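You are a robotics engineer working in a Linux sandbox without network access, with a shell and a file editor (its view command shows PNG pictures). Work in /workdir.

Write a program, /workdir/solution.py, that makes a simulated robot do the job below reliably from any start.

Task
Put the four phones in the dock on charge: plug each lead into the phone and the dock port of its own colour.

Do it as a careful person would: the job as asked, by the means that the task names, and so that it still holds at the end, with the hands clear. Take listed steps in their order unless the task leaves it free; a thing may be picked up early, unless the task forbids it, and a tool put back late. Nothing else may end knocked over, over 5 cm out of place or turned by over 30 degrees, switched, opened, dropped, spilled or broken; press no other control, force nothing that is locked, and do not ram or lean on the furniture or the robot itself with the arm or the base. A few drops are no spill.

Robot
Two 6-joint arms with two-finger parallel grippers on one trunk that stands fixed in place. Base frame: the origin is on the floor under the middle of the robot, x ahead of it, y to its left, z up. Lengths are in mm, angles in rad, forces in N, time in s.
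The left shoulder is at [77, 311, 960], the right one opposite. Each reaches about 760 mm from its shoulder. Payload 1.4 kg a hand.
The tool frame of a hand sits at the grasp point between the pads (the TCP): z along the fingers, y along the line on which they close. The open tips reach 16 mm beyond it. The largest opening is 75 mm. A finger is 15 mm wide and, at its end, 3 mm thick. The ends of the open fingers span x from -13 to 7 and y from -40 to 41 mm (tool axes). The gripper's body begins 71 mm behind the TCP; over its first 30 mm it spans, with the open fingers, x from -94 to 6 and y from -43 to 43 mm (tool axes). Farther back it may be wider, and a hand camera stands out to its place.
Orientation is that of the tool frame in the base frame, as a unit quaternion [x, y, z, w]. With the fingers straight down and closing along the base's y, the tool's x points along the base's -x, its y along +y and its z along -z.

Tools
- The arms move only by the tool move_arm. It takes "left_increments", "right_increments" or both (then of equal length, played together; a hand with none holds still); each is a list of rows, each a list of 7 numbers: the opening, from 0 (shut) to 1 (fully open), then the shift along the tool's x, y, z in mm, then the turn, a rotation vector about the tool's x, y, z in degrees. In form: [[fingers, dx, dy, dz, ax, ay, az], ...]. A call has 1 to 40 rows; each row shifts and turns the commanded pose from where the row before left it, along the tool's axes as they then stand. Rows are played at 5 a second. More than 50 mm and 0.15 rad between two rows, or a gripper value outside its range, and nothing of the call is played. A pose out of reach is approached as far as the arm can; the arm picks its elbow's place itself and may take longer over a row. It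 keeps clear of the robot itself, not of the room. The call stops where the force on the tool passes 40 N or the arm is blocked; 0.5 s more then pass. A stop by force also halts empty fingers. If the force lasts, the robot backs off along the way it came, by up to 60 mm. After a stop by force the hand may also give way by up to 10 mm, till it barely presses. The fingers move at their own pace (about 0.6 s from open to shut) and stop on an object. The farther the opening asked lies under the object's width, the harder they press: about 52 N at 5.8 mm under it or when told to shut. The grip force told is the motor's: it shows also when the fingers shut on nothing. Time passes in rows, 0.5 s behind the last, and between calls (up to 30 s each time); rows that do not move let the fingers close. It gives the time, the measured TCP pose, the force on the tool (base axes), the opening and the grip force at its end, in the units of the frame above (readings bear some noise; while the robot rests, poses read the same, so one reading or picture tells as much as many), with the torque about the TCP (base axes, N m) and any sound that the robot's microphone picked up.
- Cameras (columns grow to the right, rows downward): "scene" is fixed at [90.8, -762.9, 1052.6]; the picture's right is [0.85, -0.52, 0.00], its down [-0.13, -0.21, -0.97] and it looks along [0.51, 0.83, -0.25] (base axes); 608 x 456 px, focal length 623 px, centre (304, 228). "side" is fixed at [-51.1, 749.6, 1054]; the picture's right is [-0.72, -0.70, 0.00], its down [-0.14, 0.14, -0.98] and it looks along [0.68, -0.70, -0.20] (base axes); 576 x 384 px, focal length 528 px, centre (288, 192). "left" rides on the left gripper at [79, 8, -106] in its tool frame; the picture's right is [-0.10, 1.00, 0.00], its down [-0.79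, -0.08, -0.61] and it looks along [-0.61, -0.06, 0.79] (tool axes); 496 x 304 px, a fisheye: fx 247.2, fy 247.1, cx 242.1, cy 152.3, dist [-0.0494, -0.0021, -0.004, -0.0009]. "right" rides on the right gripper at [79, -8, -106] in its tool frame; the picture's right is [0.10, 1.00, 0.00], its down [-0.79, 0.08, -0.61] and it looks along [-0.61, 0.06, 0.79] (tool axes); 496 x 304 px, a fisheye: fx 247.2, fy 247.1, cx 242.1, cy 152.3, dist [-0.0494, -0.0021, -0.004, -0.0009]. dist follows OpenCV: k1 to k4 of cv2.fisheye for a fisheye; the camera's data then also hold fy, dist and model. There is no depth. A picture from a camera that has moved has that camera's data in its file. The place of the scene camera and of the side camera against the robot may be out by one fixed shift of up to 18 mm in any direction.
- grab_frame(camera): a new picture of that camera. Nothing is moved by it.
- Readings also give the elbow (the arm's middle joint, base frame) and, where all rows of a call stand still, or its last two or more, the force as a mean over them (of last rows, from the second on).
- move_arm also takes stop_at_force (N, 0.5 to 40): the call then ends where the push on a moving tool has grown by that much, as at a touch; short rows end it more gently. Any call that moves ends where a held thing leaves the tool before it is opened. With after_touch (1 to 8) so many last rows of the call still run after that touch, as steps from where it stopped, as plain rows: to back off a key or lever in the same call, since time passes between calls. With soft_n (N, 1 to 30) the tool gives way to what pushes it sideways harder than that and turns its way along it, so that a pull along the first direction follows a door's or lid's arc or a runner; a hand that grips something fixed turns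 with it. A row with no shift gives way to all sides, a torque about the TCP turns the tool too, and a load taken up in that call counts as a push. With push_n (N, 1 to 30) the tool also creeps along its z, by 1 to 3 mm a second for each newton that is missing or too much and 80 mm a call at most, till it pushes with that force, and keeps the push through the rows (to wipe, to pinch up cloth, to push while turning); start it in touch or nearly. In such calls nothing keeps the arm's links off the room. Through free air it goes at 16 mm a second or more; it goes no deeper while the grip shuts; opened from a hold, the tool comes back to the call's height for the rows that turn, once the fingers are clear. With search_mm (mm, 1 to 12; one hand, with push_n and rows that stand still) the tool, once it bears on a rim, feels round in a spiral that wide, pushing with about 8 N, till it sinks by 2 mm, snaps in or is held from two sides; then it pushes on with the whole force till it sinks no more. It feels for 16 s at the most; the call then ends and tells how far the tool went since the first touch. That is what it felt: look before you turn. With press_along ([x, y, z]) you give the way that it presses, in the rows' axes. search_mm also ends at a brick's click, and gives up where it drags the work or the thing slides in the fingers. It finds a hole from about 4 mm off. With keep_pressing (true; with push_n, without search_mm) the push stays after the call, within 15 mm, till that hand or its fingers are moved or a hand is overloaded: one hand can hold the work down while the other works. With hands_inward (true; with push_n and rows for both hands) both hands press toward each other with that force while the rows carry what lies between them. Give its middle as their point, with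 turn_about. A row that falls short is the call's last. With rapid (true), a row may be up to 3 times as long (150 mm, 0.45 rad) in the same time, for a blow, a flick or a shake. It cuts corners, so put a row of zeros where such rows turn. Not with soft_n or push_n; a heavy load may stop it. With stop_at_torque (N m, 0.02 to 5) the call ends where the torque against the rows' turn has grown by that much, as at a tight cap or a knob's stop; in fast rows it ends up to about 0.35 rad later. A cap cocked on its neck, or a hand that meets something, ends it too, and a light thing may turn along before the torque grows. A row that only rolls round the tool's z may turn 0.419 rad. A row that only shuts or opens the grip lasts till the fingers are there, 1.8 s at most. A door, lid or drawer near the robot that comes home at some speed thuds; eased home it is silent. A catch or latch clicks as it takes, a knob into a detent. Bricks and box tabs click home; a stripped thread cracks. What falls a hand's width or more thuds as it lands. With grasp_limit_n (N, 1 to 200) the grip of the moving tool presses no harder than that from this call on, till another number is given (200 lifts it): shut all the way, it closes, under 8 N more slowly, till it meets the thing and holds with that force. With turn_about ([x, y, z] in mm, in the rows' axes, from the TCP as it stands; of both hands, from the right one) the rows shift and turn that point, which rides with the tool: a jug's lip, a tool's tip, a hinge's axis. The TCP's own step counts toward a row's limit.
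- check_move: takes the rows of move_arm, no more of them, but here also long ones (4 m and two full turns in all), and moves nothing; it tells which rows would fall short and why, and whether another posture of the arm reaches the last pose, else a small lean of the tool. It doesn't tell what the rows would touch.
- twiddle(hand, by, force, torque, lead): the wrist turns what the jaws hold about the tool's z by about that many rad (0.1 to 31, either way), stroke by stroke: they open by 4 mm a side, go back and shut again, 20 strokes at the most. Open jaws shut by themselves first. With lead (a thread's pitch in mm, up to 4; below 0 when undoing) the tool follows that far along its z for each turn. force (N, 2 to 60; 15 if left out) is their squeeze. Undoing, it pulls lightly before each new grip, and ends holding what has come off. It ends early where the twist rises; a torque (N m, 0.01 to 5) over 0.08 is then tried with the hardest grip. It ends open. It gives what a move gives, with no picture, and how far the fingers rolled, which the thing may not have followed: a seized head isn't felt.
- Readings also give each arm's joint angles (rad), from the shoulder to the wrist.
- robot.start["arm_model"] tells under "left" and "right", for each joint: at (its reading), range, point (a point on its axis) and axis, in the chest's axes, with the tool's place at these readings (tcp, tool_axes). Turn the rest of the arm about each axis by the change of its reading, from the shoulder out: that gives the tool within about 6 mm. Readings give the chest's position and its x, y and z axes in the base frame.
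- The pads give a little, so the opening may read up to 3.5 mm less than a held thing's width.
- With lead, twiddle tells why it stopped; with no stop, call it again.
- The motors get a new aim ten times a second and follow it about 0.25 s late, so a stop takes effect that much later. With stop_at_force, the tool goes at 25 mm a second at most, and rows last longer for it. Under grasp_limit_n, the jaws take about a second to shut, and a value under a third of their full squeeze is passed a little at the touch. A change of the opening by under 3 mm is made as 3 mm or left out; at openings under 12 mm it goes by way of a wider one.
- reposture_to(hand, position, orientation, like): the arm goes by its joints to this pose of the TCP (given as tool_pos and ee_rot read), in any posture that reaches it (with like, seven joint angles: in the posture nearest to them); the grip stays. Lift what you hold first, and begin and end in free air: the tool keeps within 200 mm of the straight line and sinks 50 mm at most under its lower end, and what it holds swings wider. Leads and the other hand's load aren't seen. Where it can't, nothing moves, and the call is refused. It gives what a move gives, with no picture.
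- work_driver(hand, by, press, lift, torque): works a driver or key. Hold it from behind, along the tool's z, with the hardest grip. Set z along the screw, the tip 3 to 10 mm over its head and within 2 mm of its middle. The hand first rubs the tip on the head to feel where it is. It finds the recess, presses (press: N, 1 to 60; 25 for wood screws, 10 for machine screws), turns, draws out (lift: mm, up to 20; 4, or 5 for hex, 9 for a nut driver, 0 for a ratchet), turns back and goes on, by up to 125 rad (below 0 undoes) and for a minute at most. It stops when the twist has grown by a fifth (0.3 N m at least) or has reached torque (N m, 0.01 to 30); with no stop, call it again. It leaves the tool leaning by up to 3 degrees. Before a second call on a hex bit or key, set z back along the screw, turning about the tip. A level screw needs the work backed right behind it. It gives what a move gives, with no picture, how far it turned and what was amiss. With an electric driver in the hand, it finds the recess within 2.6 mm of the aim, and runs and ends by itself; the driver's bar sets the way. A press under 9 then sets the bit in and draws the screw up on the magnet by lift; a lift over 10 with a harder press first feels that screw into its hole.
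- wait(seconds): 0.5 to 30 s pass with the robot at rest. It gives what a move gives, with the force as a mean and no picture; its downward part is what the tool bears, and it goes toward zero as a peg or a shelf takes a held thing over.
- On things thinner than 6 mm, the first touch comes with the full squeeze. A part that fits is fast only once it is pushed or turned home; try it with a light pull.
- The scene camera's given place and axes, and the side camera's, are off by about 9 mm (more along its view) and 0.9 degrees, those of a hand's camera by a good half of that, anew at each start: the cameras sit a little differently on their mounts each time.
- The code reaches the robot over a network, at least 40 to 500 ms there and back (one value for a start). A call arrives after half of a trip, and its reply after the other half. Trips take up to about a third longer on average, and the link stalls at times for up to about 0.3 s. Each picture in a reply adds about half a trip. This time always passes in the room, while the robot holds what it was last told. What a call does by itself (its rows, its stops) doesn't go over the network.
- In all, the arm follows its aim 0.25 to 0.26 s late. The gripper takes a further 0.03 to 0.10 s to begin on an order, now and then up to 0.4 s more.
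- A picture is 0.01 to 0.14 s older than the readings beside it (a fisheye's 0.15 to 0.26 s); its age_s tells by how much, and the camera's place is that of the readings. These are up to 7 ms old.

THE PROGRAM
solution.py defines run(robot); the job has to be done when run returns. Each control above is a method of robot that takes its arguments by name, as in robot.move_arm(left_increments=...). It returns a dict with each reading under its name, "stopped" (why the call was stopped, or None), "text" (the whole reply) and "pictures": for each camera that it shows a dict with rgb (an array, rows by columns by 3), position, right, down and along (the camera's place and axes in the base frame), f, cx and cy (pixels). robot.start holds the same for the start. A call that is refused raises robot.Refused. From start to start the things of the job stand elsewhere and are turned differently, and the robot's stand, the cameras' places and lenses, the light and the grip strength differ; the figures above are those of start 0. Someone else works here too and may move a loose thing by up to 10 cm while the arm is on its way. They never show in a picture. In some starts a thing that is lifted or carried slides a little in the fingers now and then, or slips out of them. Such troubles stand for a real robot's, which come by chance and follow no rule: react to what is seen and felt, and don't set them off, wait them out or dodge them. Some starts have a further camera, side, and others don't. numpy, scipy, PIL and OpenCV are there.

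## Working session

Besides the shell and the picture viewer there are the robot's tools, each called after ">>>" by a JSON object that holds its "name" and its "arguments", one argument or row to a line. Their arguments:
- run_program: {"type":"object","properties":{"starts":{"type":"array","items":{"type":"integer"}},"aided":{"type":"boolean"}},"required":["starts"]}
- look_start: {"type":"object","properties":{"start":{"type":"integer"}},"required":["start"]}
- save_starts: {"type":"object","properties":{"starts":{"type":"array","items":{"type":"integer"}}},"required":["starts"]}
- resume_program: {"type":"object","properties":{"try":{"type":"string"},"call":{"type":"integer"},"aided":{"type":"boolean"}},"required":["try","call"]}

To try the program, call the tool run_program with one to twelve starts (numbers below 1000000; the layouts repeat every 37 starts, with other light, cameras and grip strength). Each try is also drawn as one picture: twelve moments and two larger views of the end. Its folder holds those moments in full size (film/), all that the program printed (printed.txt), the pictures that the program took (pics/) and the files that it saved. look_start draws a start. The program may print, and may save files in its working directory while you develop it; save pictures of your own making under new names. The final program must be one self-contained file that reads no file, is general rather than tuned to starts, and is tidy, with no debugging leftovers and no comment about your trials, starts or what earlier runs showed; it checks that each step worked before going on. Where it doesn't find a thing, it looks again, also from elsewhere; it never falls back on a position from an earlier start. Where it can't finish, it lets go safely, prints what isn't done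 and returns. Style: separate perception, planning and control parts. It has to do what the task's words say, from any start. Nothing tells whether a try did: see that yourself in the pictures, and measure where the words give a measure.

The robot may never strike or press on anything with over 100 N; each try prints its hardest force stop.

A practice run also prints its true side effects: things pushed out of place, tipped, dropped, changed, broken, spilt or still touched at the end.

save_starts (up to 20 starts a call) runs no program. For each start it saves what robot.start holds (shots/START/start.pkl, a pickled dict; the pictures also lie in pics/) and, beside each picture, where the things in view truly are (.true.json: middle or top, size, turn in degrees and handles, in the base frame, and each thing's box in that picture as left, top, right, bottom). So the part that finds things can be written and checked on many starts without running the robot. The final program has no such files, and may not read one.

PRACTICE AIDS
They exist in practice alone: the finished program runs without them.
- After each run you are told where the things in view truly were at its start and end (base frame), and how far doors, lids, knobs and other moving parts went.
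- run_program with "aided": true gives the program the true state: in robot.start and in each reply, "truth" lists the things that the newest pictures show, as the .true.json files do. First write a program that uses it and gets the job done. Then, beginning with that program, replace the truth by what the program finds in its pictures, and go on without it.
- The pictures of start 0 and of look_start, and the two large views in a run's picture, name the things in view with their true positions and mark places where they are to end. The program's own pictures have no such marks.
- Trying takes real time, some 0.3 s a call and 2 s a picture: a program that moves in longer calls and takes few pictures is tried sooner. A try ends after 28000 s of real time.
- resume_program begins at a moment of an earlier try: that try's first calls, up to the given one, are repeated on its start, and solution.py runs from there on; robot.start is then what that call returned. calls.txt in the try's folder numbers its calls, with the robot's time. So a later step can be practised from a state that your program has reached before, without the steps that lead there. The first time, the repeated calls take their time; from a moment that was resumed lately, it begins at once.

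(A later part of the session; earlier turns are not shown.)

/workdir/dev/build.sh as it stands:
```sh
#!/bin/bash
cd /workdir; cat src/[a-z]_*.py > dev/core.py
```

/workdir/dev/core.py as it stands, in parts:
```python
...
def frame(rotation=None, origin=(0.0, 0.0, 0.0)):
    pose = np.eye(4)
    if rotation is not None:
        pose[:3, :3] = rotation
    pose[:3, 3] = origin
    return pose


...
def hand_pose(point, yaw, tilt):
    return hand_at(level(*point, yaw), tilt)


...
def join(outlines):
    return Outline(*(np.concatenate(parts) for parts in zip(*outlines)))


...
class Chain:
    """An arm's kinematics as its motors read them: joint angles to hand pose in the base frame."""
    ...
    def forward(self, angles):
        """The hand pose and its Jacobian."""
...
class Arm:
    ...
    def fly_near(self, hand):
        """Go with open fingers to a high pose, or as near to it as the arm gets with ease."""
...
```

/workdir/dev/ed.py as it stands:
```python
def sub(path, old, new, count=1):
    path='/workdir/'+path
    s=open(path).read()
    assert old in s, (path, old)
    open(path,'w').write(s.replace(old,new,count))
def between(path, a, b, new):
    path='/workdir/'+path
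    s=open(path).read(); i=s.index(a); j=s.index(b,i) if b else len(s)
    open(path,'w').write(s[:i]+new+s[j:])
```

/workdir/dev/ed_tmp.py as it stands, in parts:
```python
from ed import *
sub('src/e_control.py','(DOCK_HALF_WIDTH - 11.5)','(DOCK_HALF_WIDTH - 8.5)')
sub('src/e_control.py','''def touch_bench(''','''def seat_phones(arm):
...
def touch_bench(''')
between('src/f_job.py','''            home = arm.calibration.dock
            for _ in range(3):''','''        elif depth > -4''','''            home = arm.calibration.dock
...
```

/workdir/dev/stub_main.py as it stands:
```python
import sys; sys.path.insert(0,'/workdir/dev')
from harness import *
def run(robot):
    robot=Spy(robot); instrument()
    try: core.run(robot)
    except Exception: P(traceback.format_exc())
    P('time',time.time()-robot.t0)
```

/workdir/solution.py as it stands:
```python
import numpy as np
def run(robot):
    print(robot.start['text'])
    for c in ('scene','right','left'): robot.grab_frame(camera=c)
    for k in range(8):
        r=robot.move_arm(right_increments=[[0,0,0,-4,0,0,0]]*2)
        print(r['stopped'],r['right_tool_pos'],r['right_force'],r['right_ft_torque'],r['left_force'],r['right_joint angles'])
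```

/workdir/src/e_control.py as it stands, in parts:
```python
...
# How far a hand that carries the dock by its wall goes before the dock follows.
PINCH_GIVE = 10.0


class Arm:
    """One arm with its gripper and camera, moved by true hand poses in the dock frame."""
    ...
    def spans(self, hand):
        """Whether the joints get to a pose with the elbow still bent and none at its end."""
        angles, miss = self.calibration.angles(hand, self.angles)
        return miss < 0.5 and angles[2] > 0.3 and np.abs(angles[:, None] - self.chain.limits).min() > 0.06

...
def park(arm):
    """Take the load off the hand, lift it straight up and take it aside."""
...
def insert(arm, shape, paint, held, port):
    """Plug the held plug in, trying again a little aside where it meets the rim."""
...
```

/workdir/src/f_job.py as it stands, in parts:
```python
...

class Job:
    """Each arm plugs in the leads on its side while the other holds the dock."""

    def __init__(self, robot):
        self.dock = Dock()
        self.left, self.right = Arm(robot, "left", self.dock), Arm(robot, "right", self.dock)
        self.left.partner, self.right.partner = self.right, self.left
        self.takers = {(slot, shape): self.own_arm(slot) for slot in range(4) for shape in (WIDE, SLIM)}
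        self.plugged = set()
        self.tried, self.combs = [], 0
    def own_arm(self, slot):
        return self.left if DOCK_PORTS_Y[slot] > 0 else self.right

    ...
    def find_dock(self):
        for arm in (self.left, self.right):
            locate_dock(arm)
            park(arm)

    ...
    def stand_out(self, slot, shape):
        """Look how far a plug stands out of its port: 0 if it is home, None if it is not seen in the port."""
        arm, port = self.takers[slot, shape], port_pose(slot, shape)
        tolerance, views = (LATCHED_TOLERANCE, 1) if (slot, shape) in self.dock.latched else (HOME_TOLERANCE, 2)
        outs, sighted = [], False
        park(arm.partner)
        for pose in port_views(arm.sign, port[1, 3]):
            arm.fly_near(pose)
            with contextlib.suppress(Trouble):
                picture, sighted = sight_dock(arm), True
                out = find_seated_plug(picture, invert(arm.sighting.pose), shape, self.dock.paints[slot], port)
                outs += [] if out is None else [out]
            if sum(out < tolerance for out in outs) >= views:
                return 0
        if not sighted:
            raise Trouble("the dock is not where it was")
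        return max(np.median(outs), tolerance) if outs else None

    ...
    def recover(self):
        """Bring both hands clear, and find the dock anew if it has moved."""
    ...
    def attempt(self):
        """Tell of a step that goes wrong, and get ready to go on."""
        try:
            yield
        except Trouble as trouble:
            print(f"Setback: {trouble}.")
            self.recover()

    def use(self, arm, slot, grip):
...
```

View /workdir/v/a.png

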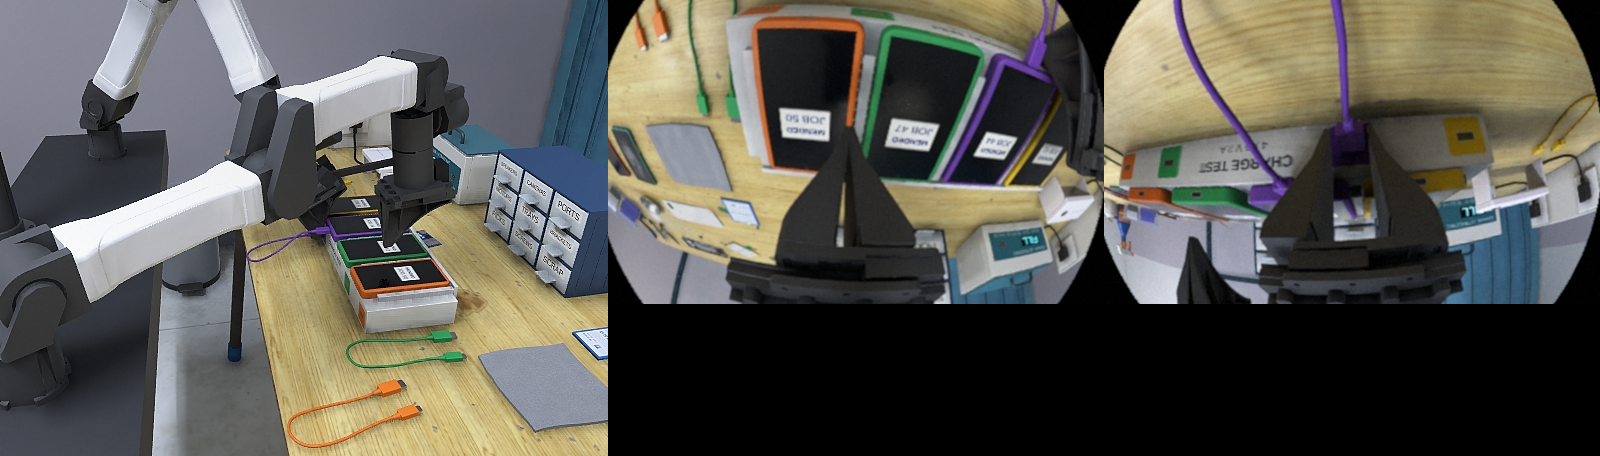

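```bash
cd /workdir/dev; cat > z6.py <<'E'
from dbg import *
s=pickle.load(open('../shots/9/start.pkl','rb'))
c=Chain(s,'right')
for e in (1.5,1.0,.8,.7,.6,.55,.5,.45,.4,.35,.3,.25,.2,.1):
    a=np.array([0.546,1.223,e,1.229,1.684,0.546])
    p,J=c.forward(a); J=J.copy(); J[:3]/=1000
    G=np.linalg.inv(J.T)[:3]
    w=p@frame(origin=(0,0,0))
    print(e,'N per Nm',np.linalg.norm(G,axis=0).round(1))
print(c.points,c.axes)
E
python3 z6.py; grep -h '!!' ../runs/0[3-6]*/out.txt | grep -c force; grep '!!' ../runs/0[3-6]*/out.txt | grep force | cut -c1-75 | head -40
```

```text
1.5 N per Nm [2.7 4.  6.6 4.2 2.  1.9]
1.0 N per Nm [ 2.1  5.5 10.5  5.8  0.6  2. ]
0.8 N per Nm [ 2.   7.1 14.   7.5  0.2  2. ]
0.7 N per Nm [ 1.9  8.5 17.   8.9  0.   1.9]
0.6 N per Nm [ 1.9 10.8 21.7 11.3  0.2  1.9]
0.55 N per Nm [ 1.9 12.4 25.1 13.   0.3  1.9]
0.5 N per Nm [ 1.9 14.7 29.9 15.4  0.4  1.9]
0.45 N per Nm [ 1.9 18.2 37.  19.   0.4  1.8]
0.4 N per Nm [ 1.9 23.8 48.5 24.9  0.5  1.8]
0.35 N per Nm [ 1.9 34.5 70.6 36.2  0.6  1.8]
0.3 N per Nm [  1.9  63.3 129.5  66.2   0.7   1.7]
0.25 N per Nm [  1.9 382.6 783.1 400.5   0.8   1.7]
0.2 N per Nm [  1.9  94.5 193.4  98.9   0.9   1.7]
0.1 N per Nm [ 1.9 27.1 55.4 28.4  1.   1.6]
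[[  59.9 -300.   919.1]
 [  77.7 -309.2  960. ]
 [ 101.8 -321.6 1222.6]
 [ 324.5 -437.  1195.9]
 [ 359.4 -455.1 1121.8]
 [ 324.1 -437.1 1086.6]] [[ 0.    0.    1.  ]
 [ 0.46  0.89  0.  ]
 [ 0.46  0.89  0.  ]
 [ 0.46  0.89  0.  ]
 [-0.89  0.46  0.  ]
 [-0.01 -0.01 -1.  ]]
18
../runs/030_start14/out.txt:   !! 76 stopped in row 4 (left hand): the forc
../runs/031_start23/out.txt:   !! 162 stopped in row 1 (right hand): the fo
../runs/031_start36/out.txt:   !! 453 stopped in row 3 (left hand): the for
../runs/031_start36/out.txt:   !! 506 stopped in row 2 (right hand): the fo
../runs/031_start4/out.txt:   !! 790 stopped in row 1 (right hand): the for
../runs/031_start7/out.txt:   !! 226 stopped in row 3 (right hand): the for
../runs/032_start9/out.txt:   !! 161 stopped in row 2 (right hand): the for
../runs/033_start15/out.txt:   !! 86 stopped in row 20 (left hand): the for
../runs/033_start34/out.txt:   !! 530 stopped in row 3 (left hand): the for
../runs/036_start46/out.txt:   !! 229 stopped in row 5 (right hand): the fo
../runs/041_start51/out.txt:   !! 82 stopped in row 2 (left hand): the forc
../runs/041_start56/out.txt:   !! 539 stopped in row 11 (left hand): the fo
../runs/041_start59/out.txt:   !! 1062 stopped in row 3 (right hand): the f
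../runs/045_start15/out.txt:   !! 480 stopped in row 7 (right hand): the fo
../runs/049_start51/out.txt:   !! 53 stopped in row 3 (left hand): the forc
../runs/053_start65/out.txt:   !! 428 stopped in row 1 (left hand): the for
../runs/068_start120/out.txt:   !! 183 stopped in row 7 (right hand): the f
../runs/068_start120/out.txt:   !! 190 stopped in row 3 (right hand): the f
```

```bash
cd /workdir/dev; cat > z7.py <<'E'
from dbg import *
for run in sorted(glob.glob('../runs/06[78]_start*')):
    L=[]
    for f in sorted(glob.glob(run+'/[0-9]*t.pkl')):
        d=pickle.load(open(f,'rb'))
        if d['angles'][2]<0.7: L.append('%s:%.2f(%d,%d,%d)'%(f.split('/')[-1][:5],d['angles'][2],*d['hand'][:3,3]))
    print(run[8:],len(L),' '.join(sorted(L,key=lambda s:s[6:10])[:7]))
E
python3 z7.py; for r in 032_start9 036_start46 045_start15 053_start65 049_start51; do echo == $r; grep -B2 -A1 '!!.*force' ../runs/$r/out.txt | cut -c1-130; done
```

```text
067_start66 1 479_r:0.68(69,-1,67)
067_start75 1 541_l:0.65(68,83,74)
067_start76 2 270_r:0.62(69,-82,70) 176_r:0.70(69,-82,70)
067_start78 0 
068_start111 0 
068_start112 0 
068_start113 2 252_r:0.60(71,-81,70) 186_r:0.63(68,-83,69)
068_start114 2 230_r:0.66(71,-80,73) 164_r:0.69(71,-82,70)
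068_start115 0 
068_start116 0 
068_start117 0 
068_start118 2 508_l:0.64(68,81,67) 345_l:0.65(68,81,70)
068_start119 0 
068_start120 0 
068_start121 0 
068_start122 0 
== 032_start9
       154 heard: snap
   155 pushed True [-3.7  1.3  4.7] (array([-13.,  83.,  22.]), -1, 90)
   !! 161 stopped in row 2 (right hand): the force on the tool passed its limit at 40 N (the readings are from after the stop); th
-- recover
== 036_start46
       224 heard: snap
   225 pushed True [ 0.1 -0.6  5. ] (array([-12., 124.,  51.]), 0, 90)
   !! 229 stopped in row 5 (right hand): the force on the tool passed its limit at 40 N (the readings are from after the stop); th
-- recover
== 045_start15
477 [  83.5 -339.6   48.6]
True
   !! 480 stopped in row 7 (right hand): the force on the tool passed its limit at 48 N (the readings are from after the stop); th
Traceback (most recent call last):
== 053_start65
   420 plugs yellow [('wide', array([-21., 246.,   3.,  32.]), 0.86, 173)]
   426 touch [-42.5 233.8   1.   31.8 -30.4  -0. ] aim [-42.2 233. ] [-3.9 -2.  16.4]
   !! 428 stopped in row 1 (left hand): the force on the tool passed its limit at 40 N (the readings are from after the stop); the
428 TROUBLE in close_on the left arm was held up
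== 049_start51
   goal-q0 [ -3.   20.8  -0.7 -16.1  -5.6 -17.7] q-q0 [ -1.8   3.5 -12.3  18.   -1.    1.7] rep-q [-0.6  1.   0.1  1.3 -0.4 -1.6] 
   K(aim-q-lag) [-2.4 -2.3 -5.5 -4.7  1.5 -0.1] felt tq [-3.2 -2.6 -8.5 -4.5  1.5  0. ] q [ 0.6  0.4  2.4 -0.1  1.8  0.5]
   !! 53 stopped in row 3 (left hand): the force on the tool passed its limit at 40 N (the readings are from after the stop); the 
clock: 75.5
```

```bash
cd /workdir; grep -B22 -A6 "TROUBLE" runs/068_start111/out.txt | cut -c1-200; echo ======; grep -B32 -A6 "TROUBLE" runs/068_start115/out.txt | cut -c1-200
```

```text
       175 tip [ 5.2  0.2  0.1  0.4  0.2 -0. ] F [-11.6  -3.    1.1] (array([-18.,  81.,  22.]), 1, 90)
       176 heard: snap
   177 pushed True [-2.8  1.8  4.4] (array([-14.,  81.,  22.]), 0, 90)
189 seated wide purple 0.3 (1.0, 1.0) {'wide': (array([-14.,  81.,  22.]), 0, 90), 'slim': (array([-13.,  41.,  51.]), 0, 90)}
== connect 0 t 214
frozen job189 at call 189
frozen job189 at call 189
   192 plugs yellow [('slim', array([137., 387.,   3.,  32.]), 0.77, 338), ('wide', array([113., 423.,   4.,  36.]), 0.89, 336)]
   193 grip [121. 377.   0.  32. -30.  -0.] 27.0
     look 195 left [120. 377.  28.  32. -30.  -0.] [0. 0. 0. 0. 0. 0.] None
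   195 plugs yellow [('slim', array([140., 388.,   3.,  34.]), 0.76, 173), ('wide', array([115., 425.,   3.,  36.]), 0.73, 175)]
   200 touch [121.8 376.1   1.4  33.8 -29.9   0.4] aim [122. 376.] [-5.8  0.1  6.3]
     look 201 left [122. 376.   1.  34. -30.   0.] [0. 0. 0. 0. 0. 0.] None
   205 touch [121.3 373.2   4.7  32.8 -30.1   0. ] aim [120.7 372.6] [ 0.5 -1.2  0.3]
     look 206 left [121. 373.   5.  33. -30.   0.] [0. 0. 0. 0. 0. 0.] None
   209 touch [115.6 370.3   4.6  35.7 -30.1  -0.3] aim [115.  370.3] [-3.8  0.7  0.7]
     look 210 left [116. 370.   5.  36. -30.  -0.] [0. 0. 0. 0. 0. 0.] None
211 picked slim w 11.5 [ 0.2 -1.   0.1] (0.85, 0.88)
   212 carry [array([131., 382., 130.]), array([ 20., 297., 317.]), array([ 19., 297., 292.]), array([ -7., 241., 254.]), array([-25., 178., 203.]), array([-38., 130., 130.]), array([-21., 123.,  72.]
222 hold [ 64.2 -85.6  43.9  27.9 -20.4  -0.3] [ 0.  -0.5 27.2]
   223 in hand [0. 0. 0.] (array([-27., 122.,  32.]), 0, 90)
   250 lined up [-5.6  0.4 -1.9 -0.   0.7 -0. ] (204, 0.9) [-11.1   0.2  -0.1] (array([-21., 123.,  46.]), 0, 89)
251 TROUBLE in insert the plug would not go in
   258 touch [-59.8 198.8   4.5  54.8 -30.9  -0.1] aim [-61.  197.3] [-0.1 -0.4  6.5]
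260 put down [-61.  197.3   0.   55.1 -30.1  -0.3]
-- recover
frozen job274 at call 274
   277 plugs yellow []
   280 plugs yellow []
======
       102 tip~ [-0.6  0.2 -0.6] F [-3.3  1.6  7.5]
       104 tip~ [-0.1  0.8 -0.6] F [-1.5 -0.9  5.5]
       106 tip [ 1.9  0.2  0.1 -0.2 -0.3  0.2] F [-6.3  0.8  1.1] (array([-19.,  41.,  51.]), 0, 90)
       108 tip [ 2.5  0.4  0.5 -0.  -0.   0.2] F [-8.1 -0.8 -2.7] (array([-19.,  41.,  52.]), 0, 89)
       110 tip [3.4 0.6 1.1 0.1 0.  0.1] F [-15.7   1.8  -1.1] (array([-18.,  41.,  52.]), 0, 89)
       112 tip [ 3.6  0.6  0.2  0.1  0.4 -0.2] F [-16.7   2.8   0.1] (array([-18.,  41.,  51.]), 0, 89)
       114 tip [ 4.5  0.5  0.2 -0.   0.2 -0.1] F [-17.1   2.6  -0.1] (array([-17.,  42.,  51.]), 0, 89)
       115 heard: snap
   116 pushed True [-1.4  0.3  2.6] (array([-14.,  42.,  51.]), 0, 89)
128 seated slim purple 0.1 (0.94, 1.0) {'wide': (array([-25., 252.,   5.]), 56, 88), 'slim': (array([-14.,  42.,  51.]), 0, 90)}
frozen job128 at call 128
   131 plugs purple [('wide', array([-17., 265.,   5.,  56.]), 0.92, 310)]
   131 plan grip wide fussy None
   132 plan shift wide fussy None
   135 plan pull wide fussy None
   136 grip [-29. 246.   0.  56. -30.   0.] 30.0
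   138 plugs purple [('wide', array([-15., 264.,   3.,  57.]), 0.83, 177)]
   146 touch [-27.7 244.9   1.1  56.6 -30.5   0.5] aim [-28.  243.6] [ 0.  -1.8  4.9]
148 picked wide w 15.0 [ 0.9 -1.3  0.7] (1.0, 1.0)
   149 carry [array([-14., 263.,  72.]), array([-23., 123.,  72.]), array([-23., 123.,  22.])]
159 hold [ 66.9 -85.1  49.3  -0.1  -9.5  -0.6] [-0.2 -0.2 24.5]
   160 in hand [2.  2.9 6. ] (array([-31., 123.,  24.]), 1, 87)
   181 lined up [-2.8  0.4 -0.6 -0.1  0.  -0.1] (152, 0.93) [ 0.7 -1.4 -4.2] (array([-21.,  81.,  20.]), 0, 96)
       183 tip~ [-2.5  0.6 -0.8] F [-5.   0.8  0.5]
       185 tip [-1.6  0.6 -0.7  0.1  0.4  0.4] F [-12.3   2.3   4.8] (array([-20.,  82.,  20.]), 0, 96)
       187 tip [-1.6  0.6 -0.5  0.1  0.7  0.4] F [-13.1   0.4   2.9] (array([-20.,  82.,  20.]), 0, 95)
       189 tip [-0.4  0.6 -0.2  0.   1.   0.4] F [-16.9   1.9   3.2] (array([-19.,  82.,  20.]), 0, 95)
       191 tip [ 0.1  0.5  0.  -0.   0.5  0.1] F [-18.1  -0.7  -0.7] (array([-18.,  82.,  20.]), 0, 95)
       193 tip [0.4 0.5 0.2 0.1 0.6 0.3] F [-17.3  -2.3  -4.2] (array([-18.,  82.,  20.]), 0, 94)
   194 pushed False [-3.7  0.9  2. ] (array([-18.,  82.,  21.]), 0, 92)
   196 in hand [1.5 1.5 8. ] (array([-30., 124.,  24.]), 1, 85)
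   223 lined up [-4.3  0.6 -1.  -0.1  0.4  0.4] (152, 0.93) [-9.   4.3 -0.6] (array([-23.,  82.,  18.]), 0, 92)
224 TROUBLE in insert the plug would not go in
   234 touch [-63.6 154.7   1.5  54.4 -31.3   0.6] aim [-63.1 153.3] [ 0.3 -2.7  4.3]
236 put down [-63.1 153.3   0.   54.8 -30.7   0.3]
-- recover
frozen job250 at call 250
   253 plugs purple [('wide', array([-47., 179.,   5.,  52.]), 0.93, 278)]
   254 grip [-61. 161.   0.  52. -30.  -0.] 30.0
```

```bash
cd /workdir; grep -B8 -A8 "TROUBLE" runs/068_start113/out.txt | cut -c1-200; echo ======; grep -B22 -A22 "TROUBLE" runs/068_start122/out.txt | cut -c1-200
```

```text
40 located right [457.3 -39.1 712.5   5.3  -0.1   0.3   0.5  -3.7  -0.5  -1.6] [2.5 1.1 4.4]
frozen job042 at call 42
   45 plugs yellow [('slim', array([ 73., 281.,   3., -16.]), 0.83, 283), ('wide', array([ 92., 327.,   4., -12.]), 0.73, 293)]
   45 lies over yellow wide
   50 plan lift wide  [-64. 346.   0.  77. -18.   0.] 16.0 [-51. 465.   0.  77. -18.   0.]
     look 52 left [-64. 346.  28.  77. -18.   0.] [0. 0. 0. 0. 0. 0.] None
   58 touch [-64.9 346.4  -1.1  82.2 -17.8   0. ] aim [-64.6 346. ] [ 0.4 -0.5  7.2]
59 pinched 1.2
71 TROUBLE in touch_bench the fingers did not meet the bench
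-- recover
   85 plugs purple [('wide', array([195., 272.,   4., -30.]), 0.9, 348), ('slim', array([174., 235.,   4., -31.]), 0.71, 339)]
85 under dock [-69.3 143.8]
frozen job087 at call 87
   90 plugs orange [('slim', array([ 104., -332.,    4.,  -38.]), 0.79, 303), ('wide', array([ 133., -301.,    4.,  -41.]), 0.75, 315)]
   93 plugs green [('wide', array([  30., -252.,    4.,   -8.]), 0.89, 268)]
   96 plugs green []
   99 plugs green []
======
   404 plan shift slim fussy None
   407 plan pull slim fussy [  -7. -268.    0.  -29.  -18.    0.] 16.0 [ -57. -268.    0.  -29.  -18.    0.]
   413 touch [  -7.1 -268.6    1.   -29.2  -18.1    0.2] aim [  -6.4 -267.4] [-1.3 -0.2  8.6]
414 pinched 3.6
   421 touch [ -55.7 -267.2    1.5  -28.7  -17.8    0.1] aim [ -56.9 -268.3] [0.  0.1 8.5]
423 put down [ -56.9 -268.3    0.   -29.   -18.     0. ]
frozen job423 at call 423
   428 plugs green [('slim', array([ -12., -285.,    4.,  -32.]), 0.68, 323)]
   428 plan grip slim fussy None
   429 plan shift slim fussy None
   432 plan pull slim fussy [ -51. -261.    0.  -27.  -18.   -0.] 16.0 [ -80. -232.    0.  -27.  -18.   -0.]
   440 touch [ -49.4 -260.6    1.5  -27.9  -18.2    0.1] aim [ -50.  -259.3] [0.4 0.3 4.7]
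441 pinched 3.4
   449 touch [ -79.8 -232.     2.   -27.2  -17.9   -0.2] aim [ -80.  -231.9] [-1.7  0.2  5.6]
451 put down [ -80.  -231.9    0.   -27.5  -18.    -0. ]
frozen job451 at call 451
   456 plugs green [('slim', array([ -39., -253.,    4.,  -30.]), 0.58, 302)]
   457 grip [ -56. -244.    0.  -30.  -30.    0.] 27.0
   459 plugs green [('slim', array([ -36., -253.,    2.,  -25.]), 0.81, 179)]
   465 touch [ -55.7 -244.1    3.2  -25.3  -29.6   -0.3] aim [ -55.2 -243.4] [-1.9  1.1  8. ]
   472 touch [ -61.2 -242.7    2.   -22.8  -30.    -0. ] aim [ -60.7 -241.6] [-0.3  0.3  2.4]
   478 touch [ -56.8 -243.1    2.2  -24.2  -29.6    0.1] aim [ -57.2 -242.6] [-1.4 -0.3  7.4]
481 TROUBLE in close_on the grip closed to 1.9 mm on the slim plug
-- recover
frozen job490 at call 490
   493 plugs green [('slim', array([ -18., -267.,    4.,  -29.]), 0.69, 314)]
   494 grip [ -35. -258.    0.  -29.  -30.    0.] 27.0
   496 plugs green [('slim', array([ -14., -266.,    2.,  -27.]), 0.81, 180)]
   502 touch [ -33.4 -256.5    3.7  -26.3  -30.    -0.3] aim [ -33.4 -256.3] [-0.4  0.9  8.1]
   509 touch [ -40.2 -253.4    1.9  -24.4  -30.2    0.5] aim [ -41.  -253.7] [0.2 0.4 5.5]
   517 touch [ -36.  -255.9    1.2  -26.3  -30.2   -0.2] aim [ -36.1 -255.4] [-2.1  0.7  7.2]
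519 picked slim w 11.8 [-0.2 -1.1  0.2] (0.32, 0.73)
   520 carry [array([ -20., -266.,   72.]), array([-21., -41.,  72.]), array([-21., -41.,  33.])]
527 hold [ 66.4 167.5  48.7   0.3  -9.4   0.4] [-1.2  0.9 27.4]
   528 in hand [0.3 0.2 2.2] (array([-34., -44.,  32.]), 1, 86)
   533 lined up [-2.4  0.  -0.3 -0.1  0.1 -0.2] (162, 0.92) [-1.7 -1.9  0.8] (array([-21., -42.,  50.]), 1, 88)
       535 tip~ [-1.6  0.4  0.4] F [-4.2 -2.4  4.7]
       537 tip~ [-1.  -0.3 -0.1] F [-5.8 -0.2  7.9]
       539 tip [-0.3  0.4  0.7  0.2  0.1 -0.2] F [-8.6 -1.9  5.6] (array([-19., -41.,  51.]), 1, 89)
       541 tip [ 1.3 -0.   0.7 -0.1  0.3 -0. ] F [-11.    0.9   2.2] (array([-17., -41.,  51.]), 1, 88)
       542 heard: snap
   543 pushed True [-4.5 -4.1  5.8] (array([-13., -42.,  51.]), 1, 88)
555 seated slim green -0.7 (1.0, 1.0) {'wide': (array([-13., -82.,  22.]), 0, 90), 'slim': (array([-13., -42.,  51.]), 0, 90)}
== connect 3 t 605
frozen job555 at call 555
```

```bash
cd /workdir; cat > /tmp/e.py <<'E'
import sys; sys.path.insert(0,'/workdir/dev')
from ed import *
sub('src/e_control.py','angles[2] > 0.3 and','angles[2] > LEAST_ELBOW_BEND and')
sub('src/e_control.py','''PINCH_GIVE = 10.0
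''','''PINCH_GIVE = 10.0
# In an arm that is straighter than this, the joints' friction reads as a great force.
LEAST_ELBOW_BEND = 0.62
''')
sub('src/f_job.py','''            print(f"Setback: {trouble}.")
            self.recover()
''','''            print(f"Setback: {trouble}.")
            persist(self.recover)
''')
sub('src/f_job.py','''            with contextlib.suppress(Trouble):
                park(arm)
''','''            with contextlib.suppress(Trouble):
                persist(park, arm)
''')
sub('src/f_job.py','''class Job:
''','''def persist(step, *arguments):
    """Do a step that the job cannot do without, beginning anew a few times if it goes wrong."""
    for _ in range(3):
        with contextlib.suppress(Trouble):
            return step(*arguments)
    return step(*arguments)


class Job:
''')
E
python3 /tmp/e.py; grep -n "park(\|find_dock()\|fly_near(" src/f_job.py
```

```text
42:            park(arm)
53:                self.find_dock()
59:            arm.fly_near(pose)
71:                        self.find_dock()
74:            self.find_dock()
79:        arm.fly_near(survey_poses(DOCK_PORTS_Y[upper], False)[0])
83:            arm.fly_near(hand_pose(plug.pose[:3, 3] + (-125, 0, 125), 0, 0))
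91:        self.right.fly_near(hand_pose((330, -400, 230), 0, 10))
92:        self.find_dock()
99:            park(self.own_arm(inner))
106:                self.find_dock()
153:        park(arm.partner)
155:            arm.fly_near(pose)
175:        park(arm.partner)
208:        park(arm.partner)
210:            arm.fly_near(pose)
242:            park(arm)
243:        self.left.fly_near(hand_pose((-30, 100, 150), 0, 5))
247:        park(self.left)
249:            self.find_dock()
279:        park(arm.partner)
```

```bash
cd /workdir; cat > /tmp/e.py <<'E'
import sys; sys.path.insert(0,'/workdir/dev')
from ed import *
sub('src/f_job.py','''        self.right.fly_near(hand_pose((330, -400, 230), 0, 10))
        self.find_dock()
''','''        persist(self.right.fly_near, hand_pose((330, -400, 230), 0, 10))
        persist(self.find_dock)
''')
sub('src/f_job.py','''            park(self.own_arm(inner))
''','''            persist(park, self.own_arm(inner))
''')
E
python3 /tmp/e.py; bash dev/build.sh && python3 -c "import sys; sys.path.insert(0,'dev'); import core" && cp dev/stub_main.py solution.py
```

```text
(no output)
```

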